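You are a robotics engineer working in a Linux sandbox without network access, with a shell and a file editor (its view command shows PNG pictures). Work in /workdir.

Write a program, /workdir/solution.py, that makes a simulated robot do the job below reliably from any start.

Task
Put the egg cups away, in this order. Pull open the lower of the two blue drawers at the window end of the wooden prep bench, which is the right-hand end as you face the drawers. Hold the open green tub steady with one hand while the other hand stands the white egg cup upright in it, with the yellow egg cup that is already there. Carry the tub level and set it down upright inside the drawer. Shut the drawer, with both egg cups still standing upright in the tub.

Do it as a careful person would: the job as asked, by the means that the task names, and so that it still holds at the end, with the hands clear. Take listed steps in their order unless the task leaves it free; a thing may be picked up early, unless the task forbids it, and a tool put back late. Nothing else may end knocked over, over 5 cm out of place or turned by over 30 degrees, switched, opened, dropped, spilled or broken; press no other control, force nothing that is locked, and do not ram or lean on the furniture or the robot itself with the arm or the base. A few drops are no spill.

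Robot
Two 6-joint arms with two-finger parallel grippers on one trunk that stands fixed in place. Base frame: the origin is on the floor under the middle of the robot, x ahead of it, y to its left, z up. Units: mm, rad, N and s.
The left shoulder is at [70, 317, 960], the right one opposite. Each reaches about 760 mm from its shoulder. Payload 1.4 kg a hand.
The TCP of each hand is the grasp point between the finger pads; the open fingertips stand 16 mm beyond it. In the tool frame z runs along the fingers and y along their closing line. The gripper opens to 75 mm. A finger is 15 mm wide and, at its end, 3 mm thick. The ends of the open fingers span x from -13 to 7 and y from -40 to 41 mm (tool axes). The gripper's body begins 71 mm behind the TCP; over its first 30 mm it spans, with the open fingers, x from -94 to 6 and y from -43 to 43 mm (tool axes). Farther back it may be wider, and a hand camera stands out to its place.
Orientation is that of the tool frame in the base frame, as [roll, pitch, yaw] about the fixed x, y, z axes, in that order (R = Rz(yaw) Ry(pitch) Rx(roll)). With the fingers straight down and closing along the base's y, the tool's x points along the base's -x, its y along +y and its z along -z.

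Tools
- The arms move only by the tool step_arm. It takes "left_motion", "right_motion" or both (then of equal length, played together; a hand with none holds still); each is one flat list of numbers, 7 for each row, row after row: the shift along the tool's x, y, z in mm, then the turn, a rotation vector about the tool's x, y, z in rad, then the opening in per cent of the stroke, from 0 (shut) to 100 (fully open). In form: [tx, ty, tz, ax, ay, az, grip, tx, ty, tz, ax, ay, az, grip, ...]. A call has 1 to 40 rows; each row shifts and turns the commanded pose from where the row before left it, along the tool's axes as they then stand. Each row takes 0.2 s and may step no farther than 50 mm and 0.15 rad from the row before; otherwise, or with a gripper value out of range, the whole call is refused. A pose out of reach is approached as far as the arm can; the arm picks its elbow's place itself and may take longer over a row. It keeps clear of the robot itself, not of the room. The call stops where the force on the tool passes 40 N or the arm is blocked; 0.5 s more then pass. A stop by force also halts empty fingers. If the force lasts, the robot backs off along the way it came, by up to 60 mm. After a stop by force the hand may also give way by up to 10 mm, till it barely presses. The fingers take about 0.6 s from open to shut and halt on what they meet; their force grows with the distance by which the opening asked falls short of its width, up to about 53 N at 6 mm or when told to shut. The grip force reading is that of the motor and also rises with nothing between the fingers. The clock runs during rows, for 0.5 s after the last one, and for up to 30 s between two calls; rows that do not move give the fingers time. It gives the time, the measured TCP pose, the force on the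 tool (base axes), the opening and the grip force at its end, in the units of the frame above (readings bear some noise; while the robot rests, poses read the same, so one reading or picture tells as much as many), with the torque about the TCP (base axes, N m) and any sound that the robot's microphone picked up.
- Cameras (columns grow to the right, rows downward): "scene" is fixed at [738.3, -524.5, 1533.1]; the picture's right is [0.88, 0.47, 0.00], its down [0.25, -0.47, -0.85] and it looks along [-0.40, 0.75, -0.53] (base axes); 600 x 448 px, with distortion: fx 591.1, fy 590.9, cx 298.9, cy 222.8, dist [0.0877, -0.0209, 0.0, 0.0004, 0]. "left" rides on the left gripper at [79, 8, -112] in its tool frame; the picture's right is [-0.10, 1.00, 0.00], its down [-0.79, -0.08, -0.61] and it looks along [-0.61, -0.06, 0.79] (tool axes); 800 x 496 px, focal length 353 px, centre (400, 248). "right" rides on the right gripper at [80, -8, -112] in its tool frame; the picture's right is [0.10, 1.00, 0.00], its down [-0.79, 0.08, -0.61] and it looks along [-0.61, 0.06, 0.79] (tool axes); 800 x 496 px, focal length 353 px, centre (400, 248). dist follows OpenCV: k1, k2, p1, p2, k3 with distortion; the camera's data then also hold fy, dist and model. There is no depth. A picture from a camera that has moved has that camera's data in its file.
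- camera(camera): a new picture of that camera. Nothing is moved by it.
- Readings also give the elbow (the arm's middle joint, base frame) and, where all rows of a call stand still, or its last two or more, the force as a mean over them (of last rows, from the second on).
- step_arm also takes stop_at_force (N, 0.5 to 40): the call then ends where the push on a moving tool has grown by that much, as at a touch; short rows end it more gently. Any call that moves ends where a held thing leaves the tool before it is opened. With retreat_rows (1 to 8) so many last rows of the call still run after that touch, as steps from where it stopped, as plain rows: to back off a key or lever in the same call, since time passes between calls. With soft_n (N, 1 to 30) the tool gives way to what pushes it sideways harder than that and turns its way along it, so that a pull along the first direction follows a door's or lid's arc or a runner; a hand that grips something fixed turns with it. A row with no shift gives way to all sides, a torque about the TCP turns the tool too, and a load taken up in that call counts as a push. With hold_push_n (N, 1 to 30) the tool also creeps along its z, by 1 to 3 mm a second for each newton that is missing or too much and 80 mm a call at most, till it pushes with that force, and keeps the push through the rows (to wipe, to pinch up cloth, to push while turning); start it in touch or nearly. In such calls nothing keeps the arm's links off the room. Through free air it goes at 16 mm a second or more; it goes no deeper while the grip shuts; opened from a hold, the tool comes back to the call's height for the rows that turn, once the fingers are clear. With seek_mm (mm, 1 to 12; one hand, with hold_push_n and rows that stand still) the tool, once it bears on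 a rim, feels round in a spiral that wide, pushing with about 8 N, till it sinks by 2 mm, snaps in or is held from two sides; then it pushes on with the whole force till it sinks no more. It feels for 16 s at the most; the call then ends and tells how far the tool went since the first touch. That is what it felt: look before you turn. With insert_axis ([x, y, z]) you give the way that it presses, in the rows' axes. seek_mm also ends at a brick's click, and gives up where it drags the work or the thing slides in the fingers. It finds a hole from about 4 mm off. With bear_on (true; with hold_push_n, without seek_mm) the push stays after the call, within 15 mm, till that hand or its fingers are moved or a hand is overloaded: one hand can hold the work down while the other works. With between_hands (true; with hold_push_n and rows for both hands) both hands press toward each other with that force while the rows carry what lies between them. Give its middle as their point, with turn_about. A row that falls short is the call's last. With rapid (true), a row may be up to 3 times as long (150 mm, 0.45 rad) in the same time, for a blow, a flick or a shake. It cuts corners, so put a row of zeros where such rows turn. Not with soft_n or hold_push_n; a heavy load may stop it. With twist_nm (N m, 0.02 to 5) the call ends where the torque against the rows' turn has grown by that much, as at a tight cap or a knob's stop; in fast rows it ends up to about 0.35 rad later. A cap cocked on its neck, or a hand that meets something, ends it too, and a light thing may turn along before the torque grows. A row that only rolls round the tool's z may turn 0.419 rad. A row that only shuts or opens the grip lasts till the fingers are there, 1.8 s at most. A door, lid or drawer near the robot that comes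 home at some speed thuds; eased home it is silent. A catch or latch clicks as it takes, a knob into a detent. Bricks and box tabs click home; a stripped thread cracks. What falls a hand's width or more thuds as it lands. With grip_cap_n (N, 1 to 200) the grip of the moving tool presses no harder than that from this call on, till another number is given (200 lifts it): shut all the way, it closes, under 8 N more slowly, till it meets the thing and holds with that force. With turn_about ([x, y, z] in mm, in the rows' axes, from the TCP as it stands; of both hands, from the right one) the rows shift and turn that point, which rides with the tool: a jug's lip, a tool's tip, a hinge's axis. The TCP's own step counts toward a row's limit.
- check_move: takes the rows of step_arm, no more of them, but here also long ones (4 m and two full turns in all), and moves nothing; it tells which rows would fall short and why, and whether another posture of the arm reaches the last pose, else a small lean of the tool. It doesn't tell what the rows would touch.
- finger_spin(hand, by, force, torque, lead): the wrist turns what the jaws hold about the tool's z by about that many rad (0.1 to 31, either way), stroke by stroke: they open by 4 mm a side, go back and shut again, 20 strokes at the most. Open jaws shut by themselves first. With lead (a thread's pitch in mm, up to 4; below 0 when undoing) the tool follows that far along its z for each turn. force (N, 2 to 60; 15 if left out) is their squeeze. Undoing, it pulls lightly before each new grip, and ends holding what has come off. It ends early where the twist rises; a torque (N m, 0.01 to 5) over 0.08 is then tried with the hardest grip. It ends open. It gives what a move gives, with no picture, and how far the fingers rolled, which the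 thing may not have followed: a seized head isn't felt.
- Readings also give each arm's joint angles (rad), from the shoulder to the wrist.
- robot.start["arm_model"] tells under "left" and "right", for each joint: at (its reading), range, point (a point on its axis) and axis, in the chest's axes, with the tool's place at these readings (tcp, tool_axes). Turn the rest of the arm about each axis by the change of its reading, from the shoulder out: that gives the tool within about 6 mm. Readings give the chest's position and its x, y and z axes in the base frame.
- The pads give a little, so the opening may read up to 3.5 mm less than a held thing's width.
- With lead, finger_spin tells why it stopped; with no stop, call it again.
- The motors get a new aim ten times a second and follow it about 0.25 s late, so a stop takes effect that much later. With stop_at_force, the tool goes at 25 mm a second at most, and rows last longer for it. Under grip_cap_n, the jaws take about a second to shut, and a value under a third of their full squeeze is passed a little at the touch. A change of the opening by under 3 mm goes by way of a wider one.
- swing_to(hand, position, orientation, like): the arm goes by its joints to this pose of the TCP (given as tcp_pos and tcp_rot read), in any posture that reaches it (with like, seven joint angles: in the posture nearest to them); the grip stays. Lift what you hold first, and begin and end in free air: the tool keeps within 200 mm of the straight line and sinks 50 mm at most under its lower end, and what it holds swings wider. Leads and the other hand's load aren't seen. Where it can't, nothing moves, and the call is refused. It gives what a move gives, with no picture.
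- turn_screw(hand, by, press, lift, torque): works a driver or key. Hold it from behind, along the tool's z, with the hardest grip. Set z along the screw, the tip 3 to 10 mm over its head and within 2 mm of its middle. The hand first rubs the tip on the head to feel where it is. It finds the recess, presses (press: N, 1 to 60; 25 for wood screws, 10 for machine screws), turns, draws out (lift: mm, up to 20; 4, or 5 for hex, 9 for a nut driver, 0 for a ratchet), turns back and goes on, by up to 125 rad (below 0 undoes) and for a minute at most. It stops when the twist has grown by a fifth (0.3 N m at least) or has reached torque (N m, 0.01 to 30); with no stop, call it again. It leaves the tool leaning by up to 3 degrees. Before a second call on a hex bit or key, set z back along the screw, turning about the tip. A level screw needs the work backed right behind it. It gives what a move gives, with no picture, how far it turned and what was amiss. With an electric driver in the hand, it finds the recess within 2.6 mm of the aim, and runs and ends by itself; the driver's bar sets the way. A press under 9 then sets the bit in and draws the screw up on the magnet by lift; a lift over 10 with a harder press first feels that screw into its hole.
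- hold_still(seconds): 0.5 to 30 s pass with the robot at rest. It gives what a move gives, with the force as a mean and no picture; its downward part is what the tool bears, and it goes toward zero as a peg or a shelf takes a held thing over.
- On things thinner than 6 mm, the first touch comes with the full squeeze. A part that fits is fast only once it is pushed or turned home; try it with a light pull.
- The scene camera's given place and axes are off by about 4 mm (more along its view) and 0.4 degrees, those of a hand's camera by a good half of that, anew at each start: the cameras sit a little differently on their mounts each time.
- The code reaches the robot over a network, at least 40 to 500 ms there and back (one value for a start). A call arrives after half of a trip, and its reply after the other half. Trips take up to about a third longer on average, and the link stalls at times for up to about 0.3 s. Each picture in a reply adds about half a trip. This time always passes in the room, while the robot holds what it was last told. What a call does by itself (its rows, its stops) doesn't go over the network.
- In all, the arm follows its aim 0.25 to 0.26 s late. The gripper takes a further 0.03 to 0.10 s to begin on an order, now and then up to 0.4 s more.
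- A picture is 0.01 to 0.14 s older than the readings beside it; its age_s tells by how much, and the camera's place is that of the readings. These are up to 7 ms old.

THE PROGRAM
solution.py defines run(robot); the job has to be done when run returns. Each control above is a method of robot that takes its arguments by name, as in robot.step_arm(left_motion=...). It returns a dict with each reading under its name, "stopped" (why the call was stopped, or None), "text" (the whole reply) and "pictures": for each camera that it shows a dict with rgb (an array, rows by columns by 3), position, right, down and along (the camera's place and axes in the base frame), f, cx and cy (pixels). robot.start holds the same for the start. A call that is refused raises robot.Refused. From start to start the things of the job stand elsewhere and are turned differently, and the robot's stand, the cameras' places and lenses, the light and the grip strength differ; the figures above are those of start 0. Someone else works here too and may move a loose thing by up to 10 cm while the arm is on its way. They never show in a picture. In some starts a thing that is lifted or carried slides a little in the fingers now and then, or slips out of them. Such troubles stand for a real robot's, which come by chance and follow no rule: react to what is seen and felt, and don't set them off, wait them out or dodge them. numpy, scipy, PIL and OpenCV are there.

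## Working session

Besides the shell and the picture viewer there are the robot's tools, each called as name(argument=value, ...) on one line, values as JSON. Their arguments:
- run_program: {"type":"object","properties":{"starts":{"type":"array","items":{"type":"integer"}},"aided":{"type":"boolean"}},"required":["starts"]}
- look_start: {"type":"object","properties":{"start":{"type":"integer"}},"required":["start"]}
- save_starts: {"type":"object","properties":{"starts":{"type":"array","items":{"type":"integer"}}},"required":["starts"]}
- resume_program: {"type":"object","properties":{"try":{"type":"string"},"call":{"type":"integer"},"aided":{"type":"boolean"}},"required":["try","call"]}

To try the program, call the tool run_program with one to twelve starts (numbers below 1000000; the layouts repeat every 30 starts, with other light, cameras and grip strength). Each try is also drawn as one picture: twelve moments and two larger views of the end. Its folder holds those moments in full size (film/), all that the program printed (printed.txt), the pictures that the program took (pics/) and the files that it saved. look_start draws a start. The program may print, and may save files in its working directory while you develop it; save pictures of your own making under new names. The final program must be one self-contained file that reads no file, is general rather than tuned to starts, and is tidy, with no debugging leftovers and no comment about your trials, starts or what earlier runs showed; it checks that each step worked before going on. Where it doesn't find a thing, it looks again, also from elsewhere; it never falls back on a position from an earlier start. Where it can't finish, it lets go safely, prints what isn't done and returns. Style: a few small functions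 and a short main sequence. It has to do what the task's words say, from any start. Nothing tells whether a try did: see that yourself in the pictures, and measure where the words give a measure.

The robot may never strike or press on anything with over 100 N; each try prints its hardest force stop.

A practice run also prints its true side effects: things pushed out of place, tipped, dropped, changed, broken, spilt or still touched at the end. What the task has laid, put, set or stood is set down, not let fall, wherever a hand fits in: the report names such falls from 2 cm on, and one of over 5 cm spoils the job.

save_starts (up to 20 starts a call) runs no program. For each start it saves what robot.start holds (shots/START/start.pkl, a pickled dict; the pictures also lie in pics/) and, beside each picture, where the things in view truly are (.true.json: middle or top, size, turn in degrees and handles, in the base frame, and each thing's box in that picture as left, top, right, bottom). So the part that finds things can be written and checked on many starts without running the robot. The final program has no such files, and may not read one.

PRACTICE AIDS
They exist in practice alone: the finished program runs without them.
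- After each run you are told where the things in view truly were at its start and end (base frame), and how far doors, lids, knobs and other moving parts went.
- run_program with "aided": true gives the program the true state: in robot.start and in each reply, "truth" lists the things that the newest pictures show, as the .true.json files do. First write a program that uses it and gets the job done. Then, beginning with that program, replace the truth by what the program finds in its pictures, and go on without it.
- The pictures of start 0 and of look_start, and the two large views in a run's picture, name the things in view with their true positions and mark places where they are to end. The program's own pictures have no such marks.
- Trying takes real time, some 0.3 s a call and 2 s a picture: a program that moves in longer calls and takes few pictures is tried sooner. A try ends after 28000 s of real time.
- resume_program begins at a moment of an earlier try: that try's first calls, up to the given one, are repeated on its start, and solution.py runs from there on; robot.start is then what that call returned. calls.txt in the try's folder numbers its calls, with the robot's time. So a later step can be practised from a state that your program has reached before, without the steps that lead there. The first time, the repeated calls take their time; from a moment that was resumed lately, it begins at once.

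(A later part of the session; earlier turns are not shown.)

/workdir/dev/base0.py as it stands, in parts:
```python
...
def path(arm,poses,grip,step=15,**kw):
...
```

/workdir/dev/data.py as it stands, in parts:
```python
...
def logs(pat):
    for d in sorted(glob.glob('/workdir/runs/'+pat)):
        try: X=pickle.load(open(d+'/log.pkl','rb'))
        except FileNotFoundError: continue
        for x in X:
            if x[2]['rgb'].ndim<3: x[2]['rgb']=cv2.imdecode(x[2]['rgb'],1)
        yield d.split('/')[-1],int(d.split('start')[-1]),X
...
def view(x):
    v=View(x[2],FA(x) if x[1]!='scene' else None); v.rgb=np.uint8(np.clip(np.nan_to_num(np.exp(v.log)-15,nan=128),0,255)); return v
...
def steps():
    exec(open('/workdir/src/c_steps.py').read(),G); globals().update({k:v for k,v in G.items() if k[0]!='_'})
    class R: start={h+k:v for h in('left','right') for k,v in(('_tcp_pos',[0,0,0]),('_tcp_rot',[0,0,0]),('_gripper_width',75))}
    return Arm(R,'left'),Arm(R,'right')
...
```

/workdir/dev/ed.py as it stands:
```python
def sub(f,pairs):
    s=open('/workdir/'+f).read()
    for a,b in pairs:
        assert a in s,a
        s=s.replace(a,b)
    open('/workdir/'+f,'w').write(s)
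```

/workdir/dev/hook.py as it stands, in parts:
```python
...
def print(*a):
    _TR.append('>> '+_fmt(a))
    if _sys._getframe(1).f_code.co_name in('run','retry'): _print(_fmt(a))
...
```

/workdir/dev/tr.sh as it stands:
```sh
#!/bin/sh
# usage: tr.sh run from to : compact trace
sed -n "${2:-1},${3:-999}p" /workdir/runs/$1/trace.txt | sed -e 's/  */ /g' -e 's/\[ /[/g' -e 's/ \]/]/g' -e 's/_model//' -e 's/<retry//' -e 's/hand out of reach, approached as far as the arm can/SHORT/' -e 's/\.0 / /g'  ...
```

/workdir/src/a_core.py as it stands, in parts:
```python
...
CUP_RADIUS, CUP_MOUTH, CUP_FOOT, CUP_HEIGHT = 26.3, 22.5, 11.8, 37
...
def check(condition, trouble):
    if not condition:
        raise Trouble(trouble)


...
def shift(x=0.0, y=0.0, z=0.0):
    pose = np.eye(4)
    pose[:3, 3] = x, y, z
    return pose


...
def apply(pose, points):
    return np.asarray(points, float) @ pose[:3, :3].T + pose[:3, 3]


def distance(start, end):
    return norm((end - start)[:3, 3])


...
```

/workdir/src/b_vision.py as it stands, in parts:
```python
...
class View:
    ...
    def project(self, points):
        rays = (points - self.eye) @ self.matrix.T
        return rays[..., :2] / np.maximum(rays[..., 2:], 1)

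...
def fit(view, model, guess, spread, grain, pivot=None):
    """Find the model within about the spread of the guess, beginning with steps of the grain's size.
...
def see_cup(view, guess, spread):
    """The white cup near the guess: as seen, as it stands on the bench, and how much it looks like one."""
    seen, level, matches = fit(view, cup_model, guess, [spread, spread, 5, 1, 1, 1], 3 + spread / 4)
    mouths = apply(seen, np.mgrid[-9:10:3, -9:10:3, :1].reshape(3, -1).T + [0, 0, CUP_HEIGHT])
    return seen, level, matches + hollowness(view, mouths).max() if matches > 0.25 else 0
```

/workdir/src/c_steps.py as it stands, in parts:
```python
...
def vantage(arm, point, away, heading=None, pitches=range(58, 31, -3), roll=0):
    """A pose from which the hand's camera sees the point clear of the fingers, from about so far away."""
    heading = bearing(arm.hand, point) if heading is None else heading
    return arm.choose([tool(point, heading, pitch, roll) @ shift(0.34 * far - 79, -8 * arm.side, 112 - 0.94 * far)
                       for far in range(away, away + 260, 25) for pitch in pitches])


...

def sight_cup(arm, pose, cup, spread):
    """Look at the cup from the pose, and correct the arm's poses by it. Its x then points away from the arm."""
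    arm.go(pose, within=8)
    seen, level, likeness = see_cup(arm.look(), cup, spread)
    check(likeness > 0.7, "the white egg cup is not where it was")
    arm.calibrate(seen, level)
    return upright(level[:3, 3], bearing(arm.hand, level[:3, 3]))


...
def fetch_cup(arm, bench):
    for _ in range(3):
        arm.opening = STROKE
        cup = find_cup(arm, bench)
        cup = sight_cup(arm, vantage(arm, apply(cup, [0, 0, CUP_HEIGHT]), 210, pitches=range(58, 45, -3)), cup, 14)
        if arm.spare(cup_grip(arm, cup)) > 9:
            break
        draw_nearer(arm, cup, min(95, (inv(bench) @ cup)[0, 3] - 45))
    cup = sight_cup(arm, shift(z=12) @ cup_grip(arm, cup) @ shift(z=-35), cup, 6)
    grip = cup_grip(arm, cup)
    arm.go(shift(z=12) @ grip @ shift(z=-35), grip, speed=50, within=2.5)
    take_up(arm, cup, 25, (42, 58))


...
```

run_program(starts=[153,154,155,156,158,160,161,162,164,165,166,167], aided=true)

```text
start 153: the program ran to its end; ended at 228 s after 108 calls; force stops 0; side effects: none; picture: runs/036_start153/film.png
truly, at the start (base frame, mm): fourth lower bench drawer from the left middle [762.0, -101.0, 619.0], slid to 0.0 (shut 0.0, open 405.0); egg cup middle [673.0, 224.0, 898.0], turned 132.0 degrees; laundry pod tub middle [620.0, -80.0, 907.0], turned 90.0 degrees; egg cup middle [635.0, -105.0, 902.0], turned 90.0 degrees; third upper bench drawer from the left middle [763.0, 333.0, 754.0], slid to 0.0 (shut 0.0, open 405.0); fourth upper bench drawer from the left middle [763.0, -101.0, 754.0], slid to 0.0 (shut 0.0, open 405.0)
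truly, at the end (base frame, mm): fourth lower bench drawer from the left middle [762.0, -101.0, 619.0], slid to -0.0 (shut 0.0, open 405.0); egg cup middle [813.0, -78.0, 620.0], turned 60.0 degrees; laundry pod tub middle [814.0, -123.0, 625.0], turned 90.0 degrees
truly, parts that move: fourth lower bench drawer from the left slides from 0 (shut) to 405 (open) mm: 0 at the start, 0 to 349.4 on the way, -0 at the end; third upper bench drawer from the left slides from 0 (shut) to 405 (open) mm: 0 at the start, 0 to 0 on the way, 0 at the end; fourth upper bench drawer from the left slides from 0 (shut) to 405 (open) mm: 0 at the start, 0 to 0 on the way, 0 at the end

start 154: the program ran to its end; ended at 248 s after 113 calls; force stops 0; side effects: none; picture: runs/036_start154/film.png
truly, at the start (base frame, mm): fourth lower bench drawer from the left middle [762.0, -51.0, 619.0], slid to 0.0 (shut 0.0, open 405.0); egg cup middle [579.0, 291.0, 898.0], turned -85.0 degrees; laundry pod tub middle [620.0, -30.0, 907.0], turned 90.0 degrees; pod tub top [620.0, -30.0, 884.0], turned 90.0 degrees; egg cup middle [635.0, -55.0, 902.0], turned 90.0 degrees; third upper bench drawer from the left middle [763.0, 383.0, 754.0], slid to 0.0 (shut 0.0, open 405.0)
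truly, at the end (base frame, mm): fourth lower bench drawer from the left middle [762.0, -51.0, 619.0], slid to 0.2 (shut 0.0, open 405.0); egg cup middle [806.0, -19.0, 620.0], turned -161.0 degrees; laundry pod tub middle [809.0, -65.0, 625.0], turned 90.0 degrees
truly, parts that move: fourth lower bench drawer from the left slides from 0 (shut) to 405 (open) mm: 0 at the start, 0 to 344.4 on the way, 0.2 at the end; third upper bench drawer from the left slides from 0 (shut) to 405 (open) mm: 0 at the start, 0 to 0 on the way, 0 at the end; fourth upper bench drawer from the left slides from 0 (shut) to 405 (open) mm: 0 at the start, 0 to 0 on the way, 0 at the end; third lower bench drawer from the left slides from 0 (shut) to 405 (open) mm: -0 at the start, -0 to -0 on the way, -0 at the end

start 155: the program ran to its end; ended at 306 s after 139 calls; force stops 0; side effects: none; picture: runs/036_start155/film.png
truly, at the start (base frame, mm): fourth lower bench drawer from the left middle [610.0, 467.0, 619.0], slid to 0.0 (shut 0.0, open 405.0); egg cup middle [447.0, 564.0, 898.0], turned 121.0 degrees; laundry pod tub middle [495.0, 382.0, 907.0], turned 135.0 degrees; pod tub top [495.0, 382.0, 884.0], turned 135.0 degrees; third upper bench drawer from the left middle [304.0, 775.0, 754.0], slid to 0.0 (shut 0.0, open 405.0); egg middle [486.0, 723.0, 913.0], turned -39.0 degrees; third lower bench drawer from the left middle [303.0, 774.0, 619.0], slid to -0.0 (shut 0.0, open 405.0); orange half middle [413.0, 849.0, 911.0], turned 135.0 degrees; egg middle [536.0, 673.0, 913.0], turned -37.0 degrees; egg cup middle [523.0, 375.0, 902.0], turned 135.0 degrees; orange half middle [344.0, 917.0, 911.0], turned 135.0 degrees; egg middle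 [525.0, 761.0, 913.0], turned -30.0 degrees; egg tray middle [552.0, 735.0, 888.0], turned 135.0 degrees; small board middle [403.0, 912.0, 887.0], turned 135.0 degrees; juice glass middle [247.0, 984.0, 928.0], turned 135.0 degrees
truly, at the end (base frame, mm): fourth lower bench drawer from the left middle [610.0, 467.0, 619.0], slid to -0.0 (shut 0.0, open 405.0); water measure middle [604.0, 612.0, 918.0], turned 135.0 degrees; egg middle [536.0, 673.0, 913.0], turned -37.0 degrees; fourth upper bench drawer from the left middle [611.0, 468.0, 754.0], slid to 0.0 (shut 0.0, open 405.0); egg middle [486.0, 723.0, 913.0], turned -39.0 degrees
truly, parts that move: fourth lower bench drawer from the left slides from 0 (shut) to 405 (open) mm: 0 at the start, 0 to 364.4 on the way, -0 at the end; third upper bench drawer from the left slides from 0 (shut) to 405 (open) mm: 0 at the start, 0 to 0 on the way, 0 at the end; third lower bench drawer from the left slides from 0 (shut) to 405 (open) mm: -0 at the start, -0 to -0 on the way, -0 at the end; fourth upper bench drawer from the left slides from 0 (shut) to 405 (open) mm: 0 at the start, 0 to 0 on the way, 0 at the end
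Trying again: the white egg cup is not where it was
Trying again: the white egg cup is not where it was

start 156: the program ran to its end; ended at 229 s after 106 calls; force stops 0; side effects: none; picture: runs/036_start156/film.png
truly, at the start (base frame, mm): fourth lower bench drawer from the left middle [762.0, -101.0, 619.0], slid to 0.0 (shut 0.0, open 405.0); egg cup middle [681.0, 197.0, 898.0], turned 164.0 degrees; laundry pod tub middle [620.0, -80.0, 907.0], turned 90.0 degrees; pod tub top [620.0, -80.0, 884.0], turned 90.0 degrees; egg cup middle [635.0, -105.0, 902.0], turned 90.0 degrees; third upper bench drawer from the left middle [763.0, 333.0, 754.0], slid to 0.0 (shut 0.0, open 405.0); fourth upper bench drawer from the left middle [763.0, -101.0, 754.0], slid to 0.0 (shut 0.0, open 405.0)
truly, at the end (base frame, mm): fourth lower bench drawer from the left middle [762.0, -101.0, 619.0], slid to -0.0 (shut 0.0, open 405.0); egg cup middle [812.0, -76.0, 620.0], turned 99.0 degrees; laundry pod tub middle [806.0, -117.0, 625.0], turned 88.0 degrees
truly, parts that move: fourth lower bench drawer from the left slides from 0 (shut) to 405 (open) mm: 0 at the start, 0 to 343.6 on the way, -0 at the end; third upper bench drawer from the left slides from 0 (shut) to 405 (open) mm: 0 at the start, 0 to 0 on the way, 0 at the end; fourth upper bench drawer from the left slides from 0 (shut) to 405 (open) mm: 0 at the start, 0 to 0 on the way, 0 at the end

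start 158: the program ran to its end; ended at 343 s after 154 calls; force stops 0; side effects: none; picture: runs/036_start158/film.png
truly, at the start (base frame, mm): fourth lower bench drawer from the left middle [812.0, -51.0, 619.0], slid to 0.0 (shut 0.0, open 405.0); egg cup middle [687.0, 271.0, 898.0], turned -125.0 degrees; laundry pod tub middle [670.0, -30.0, 907.0], turned 90.0 degrees; pod tub top [670.0, -30.0, 884.0], turned 90.0 degrees; egg cup middle [685.0, -55.0, 902.0], turned 90.0 degrees; third upper bench drawer from the left middle [813.0, 383.0, 754.0], slid to 0.0 (shut 0.0, open 405.0)
truly, at the end (base frame, mm): fourth lower bench drawer from the left middle [812.0, -51.0, 619.0], slid to 0.2 (shut 0.0, open 405.0); egg cup middle [865.0, -20.0, 620.0], turned 167.0 degrees; laundry pod tub middle [865.0, -65.0, 625.0], turned 89.0 degrees
truly, parts that move: fourth lower bench drawer from the left slides from 0 (shut) to 405 (open) mm: 0 at the start, 0 to 359 on the way, 0.2 at the end; third upper bench drawer from the left slides from 0 (shut) to 405 (open) mm: 0 at the start, 0 to 0 on the way, 0 at the end; fourth upper bench drawer from the left slides from 0 (shut) to 405 (open) mm: 0 at the start, 0 to 0 on the way, 0 at the end
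Trying again: the white egg cup is not where it was
Trying again: the white egg cup is not where it was
Trying again: the white egg cup is not where it was

start 160: the program ran to its end; ended at 235 s after 112 calls; force stops 0; side effects: none; picture: runs/036_start160/film.png
truly, at the start (base frame, mm): fourth lower bench drawer from the left middle [762.0, -151.0, 619.0], slid to 0.0 (shut 0.0, open 405.0); egg cup middle [698.0, 172.0, 898.0], turned 119.0 degrees; laundry pod tub middle [620.0, -130.0, 907.0], turned 90.0 degrees; pod tub top [620.0, -130.0, 884.0], turned 90.0 degrees; egg cup middle [635.0, -155.0, 902.0], turned 90.0 degrees; third upper bench drawer from the left middle [763.0, 283.0, 754.0], slid to 0.0 (shut 0.0, open 405.0); fourth upper bench drawer from the left middle [763.0, -151.0, 754.0], slid to 0.0 (shut 0.0, open 405.0)
truly, at the end (base frame, mm): fourth lower bench drawer from the left middle [762.0, -151.0, 619.0], slid to 0.0 (shut 0.0, open 405.0); egg cup middle [811.0, -121.0, 620.0], turned 53.0 degrees; laundry pod tub middle [807.0, -164.0, 625.0], turned 88.0 degrees
truly, parts that move: fourth lower bench drawer from the left slides from 0 (shut) to 405 (open) mm: 0 at the start, 0 to 339.9 on the way, 0 at the end; third upper bench drawer from the left slides from 0 (shut) to 405 (open) mm: 0 at the start, 0 to 0 on the way, 0 at the end; fourth upper bench drawer from the left slides from 0 (shut) to 405 (open) mm: 0 at the start, 0 to 0 on the way, 0 at the end

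start 161: the program ran to its end; ended at 278 s after 128 calls; force stops 0; side effects: none; picture: runs/036_start161/film.png
truly, at the start (base frame, mm): fourth lower bench drawer from the left middle [681.0, 467.0, 619.0], slid to 0.0 (shut 0.0, open 405.0); egg cup middle [458.0, 583.0, 898.0], turned 92.0 degrees; laundry pod tub middle [566.0, 382.0, 907.0], turned 135.0 degrees; pod tub top [566.0, 382.0, 884.0], turned 135.0 degrees; third upper bench drawer from the left middle [374.0, 775.0, 754.0], slid to 0.0 (shut 0.0, open 405.0); third lower bench drawer from the left middle [374.0, 774.0, 619.0], slid to -0.0 (shut 0.0, open 405.0); egg middle [557.0, 723.0, 913.0], turned -39.0 degrees; orange half middle [484.0, 849.0, 911.0], turned 135.0 degrees
truly, at the end (base frame, mm): fourth lower bench drawer from the left middle [681.0, 467.0, 619.0], slid to -0.0 (shut 0.0, open 405.0)
truly, parts that move: fourth lower bench drawer from the left slides from 0 (shut) to 405 (open) mm: 0 at the start, 0 to 380.7 on the way, -0 at the end; third upper bench drawer from the left slides from 0 (shut) to 405 (open) mm: 0 at the start, 0 to 0 on the way, 0 at the end; third lower bench drawer from the left slides from 0 (shut) to 405 (open) mm: -0 at the start, -0 to -0 on the way, -0 at the end; fourth upper bench drawer from the left slides from 0 (shut) to 405 (open) mm: 0 at the start, 0 to 0 on the way, 0 at the end
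Trying again: the tub is not where it should be

start 162: the program ran to its end; ended at 234 s after 107 calls; force stops 0; side effects: none; picture: runs/036_start162/film.png
truly, at the start (base frame, mm): fourth lower bench drawer from the left middle [762.0, -51.0, 619.0], slid to 0.0 (shut 0.0, open 405.0); egg cup middle [627.0, 179.0, 898.0], turned -3.0 degrees; laundry pod tub middle [620.0, -30.0, 907.0], turned 90.0 degrees; pod tub top [620.0, -30.0, 884.0], turned 90.0 degrees; egg cup middle [635.0, -55.0, 902.0], turned 90.0 degrees; third upper bench drawer from the left middle [763.0, 383.0, 754.0], slid to 0.0 (shut 0.0, open 405.0)
truly, at the end (base frame, mm): fourth lower bench drawer from the left middle [762.0, -51.0, 619.0], slid to 0.2 (shut 0.0, open 405.0); egg cup middle [804.0, -23.0, 620.0], turned -76.0 degrees; laundry pod tub middle [805.0, -66.0, 625.0], turned 87.0 degrees
truly, parts that move: fourth lower bench drawer from the left slides from 0 (shut) to 405 (open) mm: 0 at the start, 0 to 340 on the way, 0.2 at the end; third upper bench drawer from the left slides from 0 (shut) to 405 (open) mm: 0 at the start, 0 to 0 on the way, 0 at the end; fourth upper bench drawer from the left slides from 0 (shut) to 405 (open) mm: 0 at the start, 0 to 0 on the way, 0 at the end

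start 164: the program ran to its end; ended at 272 s after 121 calls; force stops 0; side effects: none; picture: runs/036_start164/film.png
truly, at the start (base frame, mm): fourth lower bench drawer from the left middle [575.0, 503.0, 619.0], slid to 0.0 (shut 0.0, open 405.0); egg cup middle [477.0, 556.0, 898.0], turned -39.0 degrees; laundry pod tub middle [460.0, 417.0, 907.0], turned 135.0 degrees; pod tub top [460.0, 417.0, 884.0], turned 135.0 degrees; third upper bench drawer from the left middle [268.0, 810.0, 754.0], slid to 0.0 (shut 0.0, open 405.0); egg cup middle [488.0, 410.0, 902.0], turned 135.0 degrees; egg middle [451.0, 758.0, 913.0], turned -39.0 degrees; egg middle [500.0, 708.0, 913.0], turned -37.0 degrees; third lower bench drawer from the left middle [268.0, 810.0, 619.0], slid to -0.0 (shut 0.0, open 405.0); orange half middle [378.0, 884.0, 911.0], turned 135.0 degrees; egg middle [490.0, 797.0, 913.0], turned -30.0 degrees; water measure middle [569.0, 648.0, 918.0], turned 135.0 degrees; egg tray middle [516.0, 771.0, 888.0], turned 135.0 degrees; egg middle [539.0, 748.0, 913.0], turned -41.0 degrees; fourth upper bench drawer from the left middle [575.0, 503.0, 754.0], slid to 0.0 (shut 0.0, open 405.0); orange half middle [309.0, 952.0, 911.0], turned 135.0 degrees
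truly, at the end (base frame, mm): fourth lower bench drawer from the left middle [575.0, 503.0, 619.0], slid to -0.0 (shut 0.0, open 405.0)
truly, parts that move: fourth lower bench drawer from the left slides from 0 (shut) to 405 (open) mm: 0 at the start, 0 to 335.2 on the way, -0 at the end; third upper bench drawer from the left slides from 0 (shut) to 405 (open) mm: 0 at the start, 0 to 0 on the way, 0 at the end; third lower bench drawer from the left slides from 0 (shut) to 405 (open) mm: -0 at the start, -0 to -0 on the way, -0 at the end; fourth upper bench drawer from the left slides from 0 (shut) to 405 (open) mm: 0 at the start, 0 to 0 on the way, 0 at the end

start 165: the program ran to its end; ended at 239 s after 112 calls; force stops 0; side effects: none; picture: runs/036_start165/film.png
truly, at the start (base frame, mm): fourth lower bench drawer from the left middle [762.0, -101.0, 619.0], slid to 0.0 (shut 0.0, open 405.0); egg cup middle [672.0, 160.0, 898.0], turned -51.0 degrees; laundry pod tub middle [620.0, -80.0, 907.0], turned 90.0 degrees; pod tub top [620.0, -80.0, 884.0], turned 90.0 degrees; egg cup middle [635.0, -105.0, 902.0], turned 90.0 degrees; third upper bench drawer from the left middle [763.0, 333.0, 754.0], slid to 0.0 (shut 0.0, open 405.0); fourth upper bench drawer from the left middle [763.0, -101.0, 754.0], slid to 0.0 (shut 0.0, open 405.0)
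truly, at the end (base frame, mm): fourth lower bench drawer from the left middle [762.0, -101.0, 619.0], slid to 0.1 (shut 0.0, open 405.0); egg cup middle [808.0, -73.0, 620.0], turned -118.0 degrees; laundry pod tub middle [810.0, -117.0, 625.0], turned 89.0 degrees
truly, parts that move: fourth lower bench drawer from the left slides from 0 (shut) to 405 (open) mm: 0 at the start, 0 to 346.4 on the way, 0.1 at the end; third upper bench drawer from the left slides from 0 (shut) to 405 (open) mm: 0 at the start, 0 to 0 on the way, 0 at the end; fourth upper bench drawer from the left slides from 0 (shut) to 405 (open) mm: 0 at the start, 0 to 0 on the way, 0 at the end

start 166: the program ran to its end; ended at 231 s after 106 calls; force stops 0; side effects: none; picture: runs/036_start166/film.png
truly, at the start (base frame, mm): fourth lower bench drawer from the left middle [762.0, -151.0, 619.0], slid to 0.0 (shut 0.0, open 405.0); egg cup middle [646.0, 137.0, 898.0], turned -27.0 degrees; laundry pod tub middle [620.0, -130.0, 907.0], turned 90.0 degrees; pod tub top [620.0, -130.0, 884.0], turned 90.0 degrees; egg cup middle [635.0, -155.0, 902.0], turned 90.0 degrees; third upper bench drawer from the left middle [763.0, 283.0, 754.0], slid to 0.0 (shut 0.0, open 405.0); fourth upper bench drawer from the left middle [763.0, -151.0, 754.0], slid to 0.0 (shut 0.0, open 405.0)
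truly, at the end (base frame, mm): fourth lower bench drawer from the left middle [761.0, -151.0, 619.0], slid to 0.7 (shut 0.0, open 405.0); egg cup middle [813.0, -126.0, 620.0], turned -89.0 degrees; laundry pod tub middle [818.0, -173.0, 625.0], turned 92.0 degrees
truly, parts that move: fourth lower bench drawer from the left slides from 0 (shut) to 405 (open) mm: 0 at the start, 0 to 362.2 on the way, 0.7 at the end; third upper bench drawer from the left slides from 0 (shut) to 405 (open) mm: 0 at the start, 0 to 0 on the way, 0 at the end; fourth upper bench drawer from the left slides from 0 (shut) to 405 (open) mm: 0 at the start, 0 to 0 on the way, 0 at the end

start 167: the program ran to its end; ended at 229 s after 108 calls; force stops 0; side effects: none; picture: runs/036_start167/film.png
truly, at the start (base frame, mm): fourth lower bench drawer from the left middle [712.0, -51.0, 619.0], slid to 0.0 (shut 0.0, open 405.0); egg cup middle [531.0, 168.0, 898.0], turned 76.0 degrees; laundry pod tub middle [570.0, -30.0, 907.0], turned 90.0 degrees; egg cup middle [585.0, -55.0, 902.0], turned 90.0 degrees; third upper bench drawer from the left middle [713.0, 383.0, 754.0], slid to 0.0 (shut 0.0, open 405.0); egg middle [805.0, 217.0, 913.0], turned -84.0 degrees; third lower bench drawer from the left middle [712.0, 383.0, 619.0], slid to -0.0 (shut 0.0, open 405.0); fourth upper bench drawer from the left middle [713.0, -51.0, 754.0], slid to 0.0 (shut 0.0, open 405.0); egg middle [805.0, 147.0, 913.0], turned -82.0 degrees; orange half middle [842.0, 358.0, 911.0], turned 90.0 degrees
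truly, at the end (base frame, mm): fourth lower bench drawer from the left middle [712.0, -51.0, 619.0], slid to -0.0 (shut 0.0, open 405.0); egg cup middle [730.0, -24.0, 620.0], turned 8.0 degrees; laundry pod tub middle [735.0, -70.0, 625.0], turned 90.0 degrees
truly, parts that move: fourth lower bench drawer from the left slides from 0 (shut) to 405 (open) mm: 0 at the start, 0 to 303.5 on the way, -0 at the end; third upper bench drawer from the left slides from 0 (shut) to 405 (open) mm: 0 at the start, 0 to 0 on the way, 0 at the end; third lower bench drawer from the left slides from 0 (shut) to 405 (open) mm: -0 at the start, -0 to -0 on the way, -0 at the end; fourth upper bench drawer from the left slides from 0 (shut) to 405 (open) mm: 0 at the start, 0 to 0 on the way, 0 at the end
```

```bash
cd /workdir && python dev/sum.py '036*' | sed -e 's/ b[0-9+][0-9+]//g' -e 's/Trying again: the //g' | cut -c1-420
```

```text
036_start153 P291 p++ F+4 P359 t++ t95 t95 t79 S-2 t87 S-2 t90 c60 L1.2 c69 L1.2 c70 L1.1 t79 t87 cy88 [-1 46 4] t93 S-3 t99 cy++ cy++ [15 -28 3] [-2 42 4] p++ F+3 P246 p99 F-9 P0 | tilt 2 2 | #102 click
036_start154 P286 p++ F+1 P344 t++ t93 t99 t98 S0 t91 S0 t89 c87 L1.6 c80 L1.5 c85 L1.3 t83 t88 cy94 [-3 46 4] t98 S-0 t++ cy++ cy++ [15 -25 4] [-4 44 4] p98 F-0 P237 p97 F-2 P0 | tilt 2 2 | #107 click
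036_start155 P304 p96 F-0 P363 t94 t++ t++ t91 S-1 t95 S-1 t91 t91 t90 S-1 t90 c86 L1.3 c76 L1.5 c06 L0.0 <<white egg cup is not where it was>> t90 c43 L0.8 c57 L0.9 c38 L0.6 <<white egg cup is not where it was>> t90 c44 L0.7 c17 L0.0 c59 L0.8 c63 L1.1 c42 L0.9 c77 L1.0 t82 t89 cy72 [-0 52 4] t++ S-0 t++ cy++ cy++ [14 -27 4] [-1 52 4] p98 F-0 P246 p98 F-9 P0 | tilt 2 2 | #133 click
036_start156 P285 p++ F-2 P346 t++ t99 t98 t90 S-0 t89 S-0 t89 c74 L1.3 c77 L1.3 c80 L1.2 t84 t87 cy93 [4 42 4] t92 S-1 t++ cy++ cy++ [15 -26 4] [4 40 4] p++ F+0 P232 p99 F-0 P0 | tilt 2 6 | #99 click
036_start158 P335 p++ F+2 P368 t++ t++ t++ t88 S-2 t90 S-2 t86 c77 L0.9 c67 L1.3 c09 L0.0 <<white egg cup is not where it was>> t89 c84 L1.4 c79 L1.3 c58 L0.6 <<white egg cup is not where it was>> t89 c82 L1.4 c78 L1.4 c60 L0.7 <<white egg cup is not where it was>> t87 c80 L1.2 c79 L1.4 c63 L0.8 c79 L1.0 c66 L1.2 c71 L1.2 t81 t89 cy94 [-0 45 4] t++ S-1 t86 cy++ cy++ [15 -26 4] [-0 43 4] p++ F-0 P286 p86 F+0 P0 | tilt
036_start160 P276 p99 F+0 P339 t++ t93 t++ t95 S-0 t86 S-0 t89 c65 L1.3 c72 L1.3 c80 L1.1 t83 t91 cy91 [2 43 4] t92 S-0 t++ cy++ cy++ [15 -26 4] [1 42 4] p96 F+0 P218 p98 F-2 P0 | tilt 2 6 | #105 click
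036_start161 P363 p95 F-1 P381 t93 t58 <<tub is not where it should be>> t92 t96 t90 t78 S-1 t88 S-2 t94 t93 t90 S-0 t87 c64 L1.3 c68 L1.4 c66 L0.9 t84 t83 cy88 [-4 47 4] t90 S-0 t99 cy++ cy95 [15 -26 4] [-2 46 4] p96 F-3 P302 p99 F-4 P0 | tilt 3 3 | #26 short:retry:(1 is at the shoulder); #104 short:slide:(1 is at the shoulder); #115 short:retry:(1 is at the shoulder); #122 click
036_start162 P288 p++ F+1 P340 t++ t++ t++ t95 S-2 t86 S-2 t91 c85 L1.5 c73 L1.4 c81 L1.3 t83 t90 cy93 [-3 43 4] t89 S-2 t99 cy++ cy++ [16 -27 4] [-3 41 4] p99 F+1 P239 p99 F-2 P0 | tilt 2 4 | #101 click
036_start164 P236 p97 F-3 P339 t93 t94 t87 t72 S-1 t86 S6 t93 t92 t91 S0 t90 c82 L0.8 c46 L0.5 c87 L1.6 c45 L0.9 c80 L1.0 t83 t87 cy93 [-8 48 4] t95 S5 t++ cy99 cy96 [15 -24 4] [-7 46 4] p++ F+5 P209 p99 F-8 P0 | tilt 5 5 | #115 click
036_start165 P294 p++ F+0 P348 t++ t98 t97 t91 S-1 t92 S2 t89 c88 L1.6 c83 L1.4 c82 L1.3 t84 t90 cy96 [-3 44 4] t91 S2 t++ cy++ cy++ [14 -18 4] [-3 42 4] p99 F+1 P247 p99 F-5 P0 | tilt 2 2 | #106 click
036_start166 P300 p95 F+4 P365 t++ t98 t90 t92 S0 t88 S-0 t88 c42 L1.0 c83 L1.4 c80 L1.2 t81 t83 cy90 [-4 48 4] t93 S0 t++ cy98 cy++ [-4 46 4] [15 -27 4] p98 F+2 P262 p96 F-15 P-0 | tilt 2 2 | #100 click
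036_start167 P236 p++ F+2 P307 t91 t++ t90 t93 S-0 t93 S-0 t89 c89 L1.5 c77 L1.3 c82 L1.1 t80 t86 cy94 [-4 46 4] t94 S-0 t99 cy++ cy97 [16 -28 4] [-5 43 4] p++ F+2 P206 p++ F-9 P0 | tilt 2 2 | #102 click
```

```bash
cd /workdir && cat dev/logm.py; for r in 155 158; do echo; sh dev/tr.sh 036_start$r 1 999 150 | grep -A1 -E "pic .* left" | grep -v "^--" | paste - - | grep "fit cup " | sed -e 's/lau\[[^]]*\] t[0-9]* y[0-9.]*//' | cut -c1-190; done
```

```text
import sys; sys.path[:0]=['/workdir/dev']
from data import *
# usage: logm.py cols scale run:idx,idx|tagword ...
cols,sc=int(sys.argv[1]),float(sys.argv[2]); ims=[]
for a in sys.argv[3:]:
    run,_,ids=a.partition(':')
    for d,n,X in logs(run):
        for i,x in enumerate(X):
            if ids and not any(str(i)==k if k.isdigit() else (int(k.split('-')[0])<=i<=int(k.split('-')[1])) if k[0].isdigit() else k in x[0] for k in ids.split(',')): continue
            v=view(x); im=x[2]['rgb'].copy() if x[1]!='scene' else v.rgb; t=''
            for f in x[3].get('fits',[]):
                t+=' %.2f'%f[4][2]
                for p in v.project(f[5]): cv2.circle(im,np.int32(np.clip(p,-9,900)*8),10,(255,0,0),-1,cv2.LINE_AA,3)
            ims.append(label(cv2.resize(im[:400],None,fx=sc,fy=sc,interpolation=cv2.INTER_AREA),'%d %s%s'%(n,x[0][:14],t)))
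mont(ims,cols)

 #59 [pic 14 left] egg[447, 564, 898] t0 y121  egg[486, 7, 840] t1 y128.0	 fit cup q 0.86 seen [426.5 539.9 877.6] head -0 lean 0.2 d [13. 4. -2.4]
 #61 [pic 15 left] egg[447, 564, 898] t0 y121  egg[486, 7, 840] t1 y128.0	 fit cup q 0.76 seen [430.8 532.7 880.3] head -0 lean 0.3 d [3.8 -7.8 0.3]
 #63 [pic 16 left] egg[468, 620, 898] t0 y124  egg[486, 7, 840] t1 y128.0	 fit cup q 0.06 seen [424.8 543.1 885.6] head 32.2 lean 0.7 d [-5.2 10.3 5.6]
 #68 [pic 18 left] egg[468, 620, 898] t0 y124  egg[486, 6, 839] t1 y128.0	 fit cup q 0.43 seen [441.6 596.9 881.7] head 0 lean 0.2 d [6. 1.9 1.7]
 #70 [pic 19 left] egg[468, 620, 898] t0 y124  egg[486, 6, 839] t1 y128.0	 fit cup q 0.38 seen [444.4 586.8 887.3] head 0 lean 1 d [38.3 19.6 7.3]
 #75 [pic 21 left] egg[468, 620, 898] t0 y124  egg[485, 6, 838] t1 y128.0	 fit cup q 0.44 seen [443.6 598.1 881.9] head -0 lean 0.2 d [3.7 3.2 1.9]
 #77 [pic 22 left] egg[468, 620, 898] t0 y124  egg[485, 6, 838] t1 y128.0	 fit cup q 0.63 seen [454.1 596.6 875.1] head -0 lean 0.5 d [12.1 3.8 -4.9]
 #79 [pic 23 left] egg[468, 620, 898] t0 y124  egg[485, 5, 837] t1 y128.0	 fit cup q 0.42 seen [459.4 596.9 870.6] head -0 lean 1.2 d [3.6 -1.3 -9.4]
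 #81 [pic 24 left] egg[468, 620, 898] t0 y124  egg[485, 5, 837] t1 y128.0	 fit cup q 0.77 seen [459.4 595.1 887.3] head 36.8 lean 1.9 d [-2.4 -4.7 7.3]

 #46 [pic 11 left] egg[687, 271, 898] t0 y-125  egg[479, -20, 838] t2 y128.0	 fit cup q 0.77 seen [674.7 299.1 883.9] head 0 lean 0.7 d [5.2 2.2 3.9]
 #48 [pic 12 left] egg[687, 271, 898] t0 y-125  egg[479, -20, 837] t2 y128.0	 fit cup q 0.67 seen [674.2 291.7 882.6] head 0 lean 0.8 d [2. -5.5 2.6]
 #50 [pic 13 left] egg[754, 238, 898] t0 y-122  egg[479, -20, 837] t2 y128.0	 fit cup q 0.09 seen [673.4 292.1 880.2] head -0.9 lean 0.1 d [0.6 1.7 0.2]
 #55 [pic 15 left] egg[754, 238, 898] t0 y-122  egg[478, -20, 837] t2 y128.0	 fit cup q 0.84 seen [747.3 268.1 885.4] head 0 lean 0.8 d [-0.7 -0.2 5.4]
 #57 [pic 16 left] egg[754, 238, 898] t0 y-122  egg[478, -20, 836] t2 y128.0	 fit cup q 0.79 seen [746.5 263.4 884.5] head 0 lean 1.1 d [2.5 -4.1 4.5]
 #60 [pic 17 left] egg[754, 238, 898] t0 y-122  egg[478, -20, 836] t2 y128.0	 fit cup q 0.58 seen [748.4 254.4 887.7] head -3 lean 1.1 d [5.1 -9.3 7.7]
 #65 [pic 19 left] egg[754, 238, 898] t0 y-122  egg[478, -20, 836] t2 y128.0	 fit cup q 0.82 seen [751.2 268.5 885.9] head -0 lean 0.8 d [0.3 -2.8 5.9]
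 #67 [pic 20 left] egg[754, 238, 898] t0 y-122  egg[478, -20, 835] t2 y128.0	 fit cup q 0.78 seen [748.3 263.5 885.8] head 0 lean 1.2 d [0.5 -4.3 5.8]
 #70 [pic 21 left] egg[754, 238, 898] t0 y-122  egg[478, -19, 835] t2 y128.0	 fit cup q 0.60 seen [749.2 254.6 887.1] head -3 lean 1.1 d [4.3 -9.2 7.1]
 #75 [pic 23 left] egg[754, 238, 898] t0 y-122  egg[477, -19, 835] t2 y128.0	 fit cup q 0.80 seen [753.3 266.9 885.7] head 0 lean 0.7 d [-3.7 1.5 5.7]
 #77 [pic 24 left] egg[754, 238, 898] t0 y-122  egg[477, -19, 835] t2 y128.0	 fit cup q 0.79 seen [749.2 262.1 887.] head 0 lean 1.4 d [-1. -3.9 7.]
 #80 [pic 25 left] egg[754, 238, 898] t0 y-122  egg[477, -19, 835] t2 y128.0	 fit cup q 0.63 seen [747.3 256.9 888.8] head -3.1 lean 1.4 d [2. -5.6 8.8]
 #89 [pic 26 left] egg[663, 249, 898] t0 y-122  egg[477, -19, 834] t2 y128.0	 fit cup q 0.79 seen [647.4 268.5 872.3] head -0 lean 0.7 d [16.5 -3.7 -7.7]
 #91 [pic 27 left] egg[663, 249, 898] t0 y-122  egg[477, -19, 834] t2 y128.0	 fit cup q 0.66 seen [650. 267.7 872.1] head -0 lean 0.6 d [-0.7 -1.2 -7.9]
 #93 [pic 28 left] egg[663, 249, 898] t0 y-122  egg[477, -19, 834] t2 y128.0	 fit cup q 0.71 seen [652.8 266.6 878.8] head -3.2 lean 0.5 d [1.3 -0.4 -1.2]
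```

```bash
cd /workdir && python dev/logm.py 3 0.6 '036_start155:18,19,21,22,23,24' '036_start158:16,17,25'
```

```text
(no output)
```

View /workdir/dev/m.png

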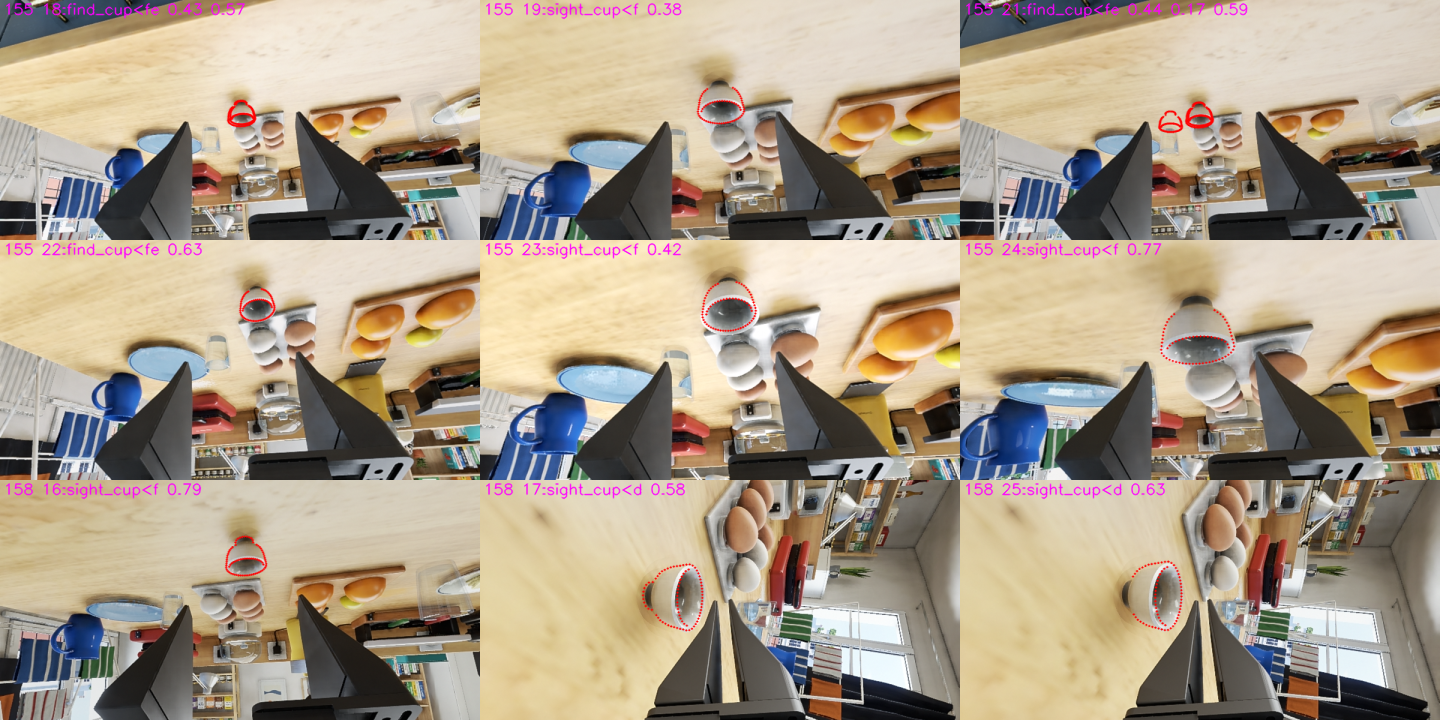

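```bash
cd /workdir && cat > dev/z40.py <<'E'
import sys; sys.path[:0]=['/workdir/dev']
from data import *
from multiprocessing import Pool
def one(run):
    out=[]
    for d,n,X in logs(run):
        for i,x in enumerate(X):
            if 'sight_cup' not in x[0] or not x[3].get('fits'): continue
            f=x[3]['fits'][0]; v=view(x); guess,spread=f[1],f[2][0]
            seen,level,L=see_cup(v,guess,spread)
            W=[t['centre'] for t in x[3]['truth'] if t['name']=='egg cup' and t['centre'][2]>880 and t['tilt']<20]
            off=min([norm(np.array(w[:2])-guess[:2,3]) for w in W],default=999)
            # false guesses on the things about
            F=[]
            if spread==14:
                for t in x[3]['truth']:
                    if t['name'] in('egg','water measure','egg tray','orange half'):
                        p=v.project(np.array(t['centre'],float))
                        if 40<p[0]<760 and 30<p[1]<400 and norm(t['centre']-v.eye)<380:
                            g=shift(*(np.array(t['centre'][:2])+guess[:2,3]-W[0][:2] if off<45 else t['centre'][:2]),880)
                            F.append((t['name'],round(float(see_cup(v,g,14)[2]),2)))
            out.append((d,i,spread,round(off),round(float(L),2),F))
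    return out
R=[r.split('/')[-1] for p in('01[4-9]','029','033','036') for r in glob.glob('/workdir/runs/%s_*'%p)]
with Pool(6) as p: O=sum(p.map(one,R),[])
for s in 14,12,6:
    L=np.array([o[4] for o in O if o[2]==s and o[3]<50]); print(s,len(L),np.round(np.sort(L)[:10],2).tolist(),np.median(L))
    print('  far',[(o[0],o[1],o[3],o[4]) for o in O if o[2]==s and o[3]>=50])
F=sorted([(f[1],f[0],o[0],o[1]) for o in O for f in o[5]],reverse=True); print(len(F),F[:14])
E
nproc; OMP_NUM_THREADS=1 timeout 560 python dev/z40.py
```

```text
2
14 70 [0.71, 0.85, 0.87, 0.97, 1.0, 1.03, 1.05, 1.09, 1.1, 1.12] 1.38
  far [('029_start149', 12, 108, 0.0), ('033_start159', 12, 102, 0.0), ('036_start164', 16, 97, 0.92), ('036_start155', 19, 81, 0.68)]
12 11 [0.68, 0.7, 0.8, 0.84, 0.84, 1.03, 1.16, 1.23, 1.29, 1.32] 1.03
  far []
6 56 [0.73, 0.76, 0.78, 0.83, 0.84, 0.87, 0.91, 0.97, 0.99, 1.02] 1.22
  far [('017_start38', 13, 87, 0.29), ('018_start60', 15, 71, 0.33), ('036_start158', 13, 97, 0.0), ('036_start155', 16, 95, 0.0)]
110 [(0.72, 'egg', '029_start142', 12), (0.63, 'egg', '019_start116', 14), (0.61, 'water measure', '019_start95', 15), (0.59, 'egg', '018_start73', 15), (0.57, 'water measure', '033_start150', 15), (0.57, 'egg', '017_start52', 12), (0.56, 'egg', '033_start150', 15), (0.55, 'water measure', '036_start155', 23), (0.54, 'egg', '036_start164', 16), (0.54, 'egg', '019_start95', 15), (0.54, 'egg', '018_start80', 12), (0.52, 'orange half', '018_start60', 19), (0.51, 'orange half', '019_start90', 14), (0.51, 'egg', '036_start156', 12)]
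```

```bash
cd /workdir && python - <<'E'
import sys; sys.path[:0]=['dev']
from ed import sub
sub('src/c_steps.py',[
("def sight_cup(arm, pose, cup, spread):","def sight_cup(arm, pose, cup, spread, least=0.5):"),
('check(likeness > 0.7, "the white egg cup is not where it was")','check(likeness > least, "the white egg cup is not where it was")'),
('''        cup = sight_cup(arm, vantage(arm, apply(cup, [0, 0, CUP_HEIGHT]), 210, pitches=range(58, 45, -3)), cup, 14)
''','''        near = vantage(arm, apply(cup, [0, 0, CUP_HEIGHT]), 210, pitches=range(58, 45, -3))
        cup = sight_cup(arm, near, cup, 14, least=0.7)
'''),
])
E
sh dev/tr.sh 036_start161 1 999 260 | grep -E -B2 -A2 "SHORT|Trying" | cut -c1-260
```

```text
 #24 56 l grip<slide [327 46 684] w 56.3 
 #25 58.2 l slide<open [336 49 774] w 56.3 
 #26 60.8 l slide<open [379 44 956] w 56.3 left SHORT: row 10 (row 10: joint 4 at its end (1 is at the shoulder); short by 9 mm and 0 rad)
>> pulled 381.50
 #27 64.4 l go<open [306 328 1040] w 56.3 
--
 #30 [pic 6 left] egg[458, 583, 898] t0 y92 lau[566, 382, 907] t0 y135 egg[594, 375, 902] t0 y135.0
 fit tub q 0.58 seen [565.9 388.7 867.7] head 42.6 lean 3.1 d [6.5 -31.8 -12.3]
>> Trying again: the tub is not where it should be
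 #31 70.2 r go<free [293 -329 1037] w 75.1 
 #32 73.2 l go<free [305 332 1041] w 30.3 
--
>> cups [15.8 -26.1 4.2] [-2.6 46.1 4.5]
 #103 220.4 l stow_tub [430 191 908] w 75.1 
 #104 222.4 l take_hold<slide [383 60 959] w 62.2 left SHORT: row 7 (row 7: joint 4 at its end (1 is at the shoulder); short by 7 mm and 0 rad)
 #105 [pic 23 left] egg[431, 240, 620] t0 y25 lau[466, 209, 625] t0 y134 egg[495, 202, 620] t0 y134.0
 fit panel q 0.96 seen [243. 44.8 -2.3] head 43.9 lean 0.6 d [-0.2 10.9 -2.3]
--
 #113 240.2 l grip<slide [382 104 683] w 55.7 
 #114 242.4 l slide<shut [394 106 771] w 55.7 
 #115 244.8 l slide<shut [433 105 942] w 55.7 left SHORT: row 9 (row 9: joint 4 at its end (1 is at the shoulder); short by 16 mm and 0 rad)
>> pulled 302.10
 #116 248.7 l take_hold<slide [329 98 741] w 37.9 
```

```bash
cd /workdir && sh dev/tr.sh 036_start161 1 999 160 | grep -A1 -E "pic (5|6|7|8|9) " | grep -v "^--"; python dev/logm.py 3 0.6 '036_start161:6,8,9'
```

```text
 #28 [pic 5 scene] egg[458, 583, 898] t0 y92 lau[566, 382, 907] t0 y135 egg[594, 375, 902] t0 y135.0
 fit tub q 0.93 seen [559.5 403.6 862.4] head 43.9 lean 0.9 d [-45.3 22.4 -17.6]
 #30 [pic 6 left] egg[458, 583, 898] t0 y92 lau[566, 382, 907] t0 y135 egg[594, 375, 902] t0 y135.0
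 fit tub q 0.58 seen [565.9 388.7 867.7] head 42.6 lean 3.1 d [6.5 -31.8 -12.3]
 #33 [pic 7 scene] egg[458, 583, 898] t0 y92 lau[566, 382, 907] t0 y135 egg[594, 375, 902] t0 y135.0
 fit tub q 0.92 seen [559.5 403.7 862.3] head 43.9 lean 0.9 d [-45.3 22.5 -17.7]
 #35 [pic 8 left] egg[458, 583, 898] t0 y92 lau[566, 382, 907] t0 y135 egg[594, 375, 902] t0 y135.0
 fit tub q 0.96 seen [554.6 382.7 872.6] head 45.1 lean 2.9 d [-4.7 -38. -7.4]
 #38 [pic 9 left] egg[458, 583, 898] t0 y92 lau[566, 382, 907] t0 y135 egg[594, 375, 902] t0 y135.0
 fit tub q 0.90 seen [554.8 373.5 880.3] head 44.5 lean 0.6 d [2.1 1. 0.3]
```

View /workdir/dev/m.png

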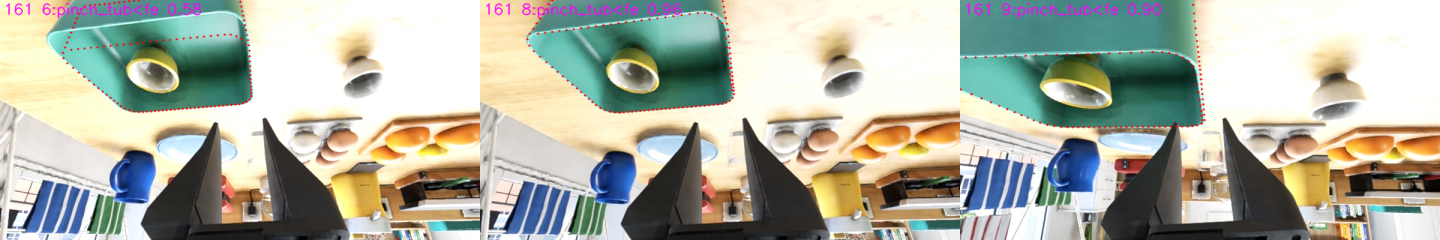

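```bash
cd /workdir && cat > dev/z41.py <<'E'
import sys; sys.path[:0]=['/workdir/dev']
from data import *
from multiprocessing import Pool
def one(run):
    out=[]
    for d,n,X in logs(run):
        for i,x in enumerate(X):
            if not x[3].get('fits') or x[1]=='scene' or 'follow' in x[0] or 'level' in x[0]: continue
            f=x[3]['fits'][0]
            if f[0]!='tub_model': continue
            if f[4][2]>0.86: out.append(None); continue
            v=view(x); a=f[4]
            b=fit(v,tub_model,f[1],f[2],0.6*f[3]); c=fit(v,tub_model,a[1],f[2],f[3])
            out.append((d,i,x[0][-22:],f[2][0],*['%.2f'%r[2] for r in(a,b,c)],*['%.0f'%distance(a[0],r[0]) for r in(b,c)]))
    return out
R=[r.split('/')[-1] for p in('01[7-9]','029','033','036') for r in glob.glob('/workdir/runs/%s_*'%p)]
with Pool(2) as p: O=sum(p.map(one,R),[])
print(len(O),sum(o is not None for o in O))
for o in O:
    if o and (float(o[4])<0.76 or max(float(o[5]),float(o[6]))>float(o[4])+0.06): print(*o)
E
OMP_NUM_THREADS=1 timeout 570 python dev/z41.py
```

```text
399 85
019_start97 9 9:stand_cup<retry 22 0.50 0.50 0.54 3 4
019_start97 11 11:stand_cup<retry 22 0.51 0.52 0.54 1 1
019_start97 13 13:stand_cup<retry 22 0.53 0.48 0.51 10 9
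019_start97 15 15:stand_cup<retry 22 0.50 0.50 0.54 1 1
019_start97 17 17:stand_cup<retry 22 0.50 0.52 0.49 1 0
019_start99 7 7:pinch_tub<fetch_tub 7 0.86 0.87 0.97 0 1
029_start131 6 6:pinch_tub<fetch_tub 40 0.67 1.00 0.68 37 0
029_start131 7 7:pinch_tub<fetch_tub 7 0.69 0.72 0.71 2 2
029_start137 14 14:stand_cup<retry 12 0.74 0.74 0.75 0 0
036_start161 6 6:pinch_tub<fetch_tub 40 0.58 0.96 0.68 14 5
```

```bash
cd /workdir && sh dev/tr.sh 029_start131 1 999 150 | sed -n '/pic 5 /,/pic 9 /p' | cut -c1-150; python dev/logm.py 3 0.6 '029_start131:6,7,8'
```

```text
 #28 [pic 5 scene] egg[458, 583, 898] t0 y92 lau[566, 382, 907] t0 y135 egg[594, 375, 902] t0 y135.0
 fit tub q 0.92 seen [572.3 400.7 861.6] head 44.5 lean 1.2 d [-38. 21.3 -18.4]
 #29 68.5 l go<pinch_tub<fetch_tub [501 409 1026] w 30.4 
 #30 [pic 6 left] egg[458, 583, 898] t0 y92 lau[566, 382, 907] t0 y135 egg[594, 375, 902] t0 y135.0
 fit tub q 0.67 seen [587.8 406.9 857.5] head 44.2 lean 8.2 d [10.5 -11.3 -22.5]
 #31 71.5 l go<pinch_tub<fetch_tub [543 479 961] w 30.4 
 #32 [pic 7 left] egg[458, 583, 898] t0 y92 lau[566, 382, 907] t0 y135 egg[594, 375, 902] t0 y135.0
 fit tub q 0.69 seen [607. 414.3 866.5] head 42.1 lean 3.5 d [-2.8 -11.3 -13.5]
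 #33 75.2 l go<pinch_tub<fetch_tub [565 490 897] w 30.4 
 #34 77 l go<pinch_tub<fetch_tub [565 488 897] w 30.3 
 #35 78.7 l grip<take_up<pinch_tub [558 497 895] w 0 
>> Trying again: the left hand has missed its grip
 #36 80.5 r go<free [290 -323 1034] w 74.8 
 #37 82 l grip<free [566 488 897] w 29.9 
 #38 86.3 l go<free [292 320 989] w 29.9 
 #39 87.3 l go<free [296 320 1012] w 29.9 
 #40 [pic 8 scene] egg[458, 583, 898] t0 y92 lau[564, 369, 907] t0 y141 egg[596, 373, 902] t0 y139.0
 fit tub q 0.92 seen [570.9 388.7 861.] head 50.9 lean 1.2 d [-39.4 9.3 -19.]
 #41 91.1 l go<pinch_tub<fetch_tub [504 381 1003] w 29.9 
 #42 [pic 9 left] egg[458, 583, 898] t0 y92 lau[564, 369, 907] t0 y141 egg[596, 373, 902] t0 y139.0
```

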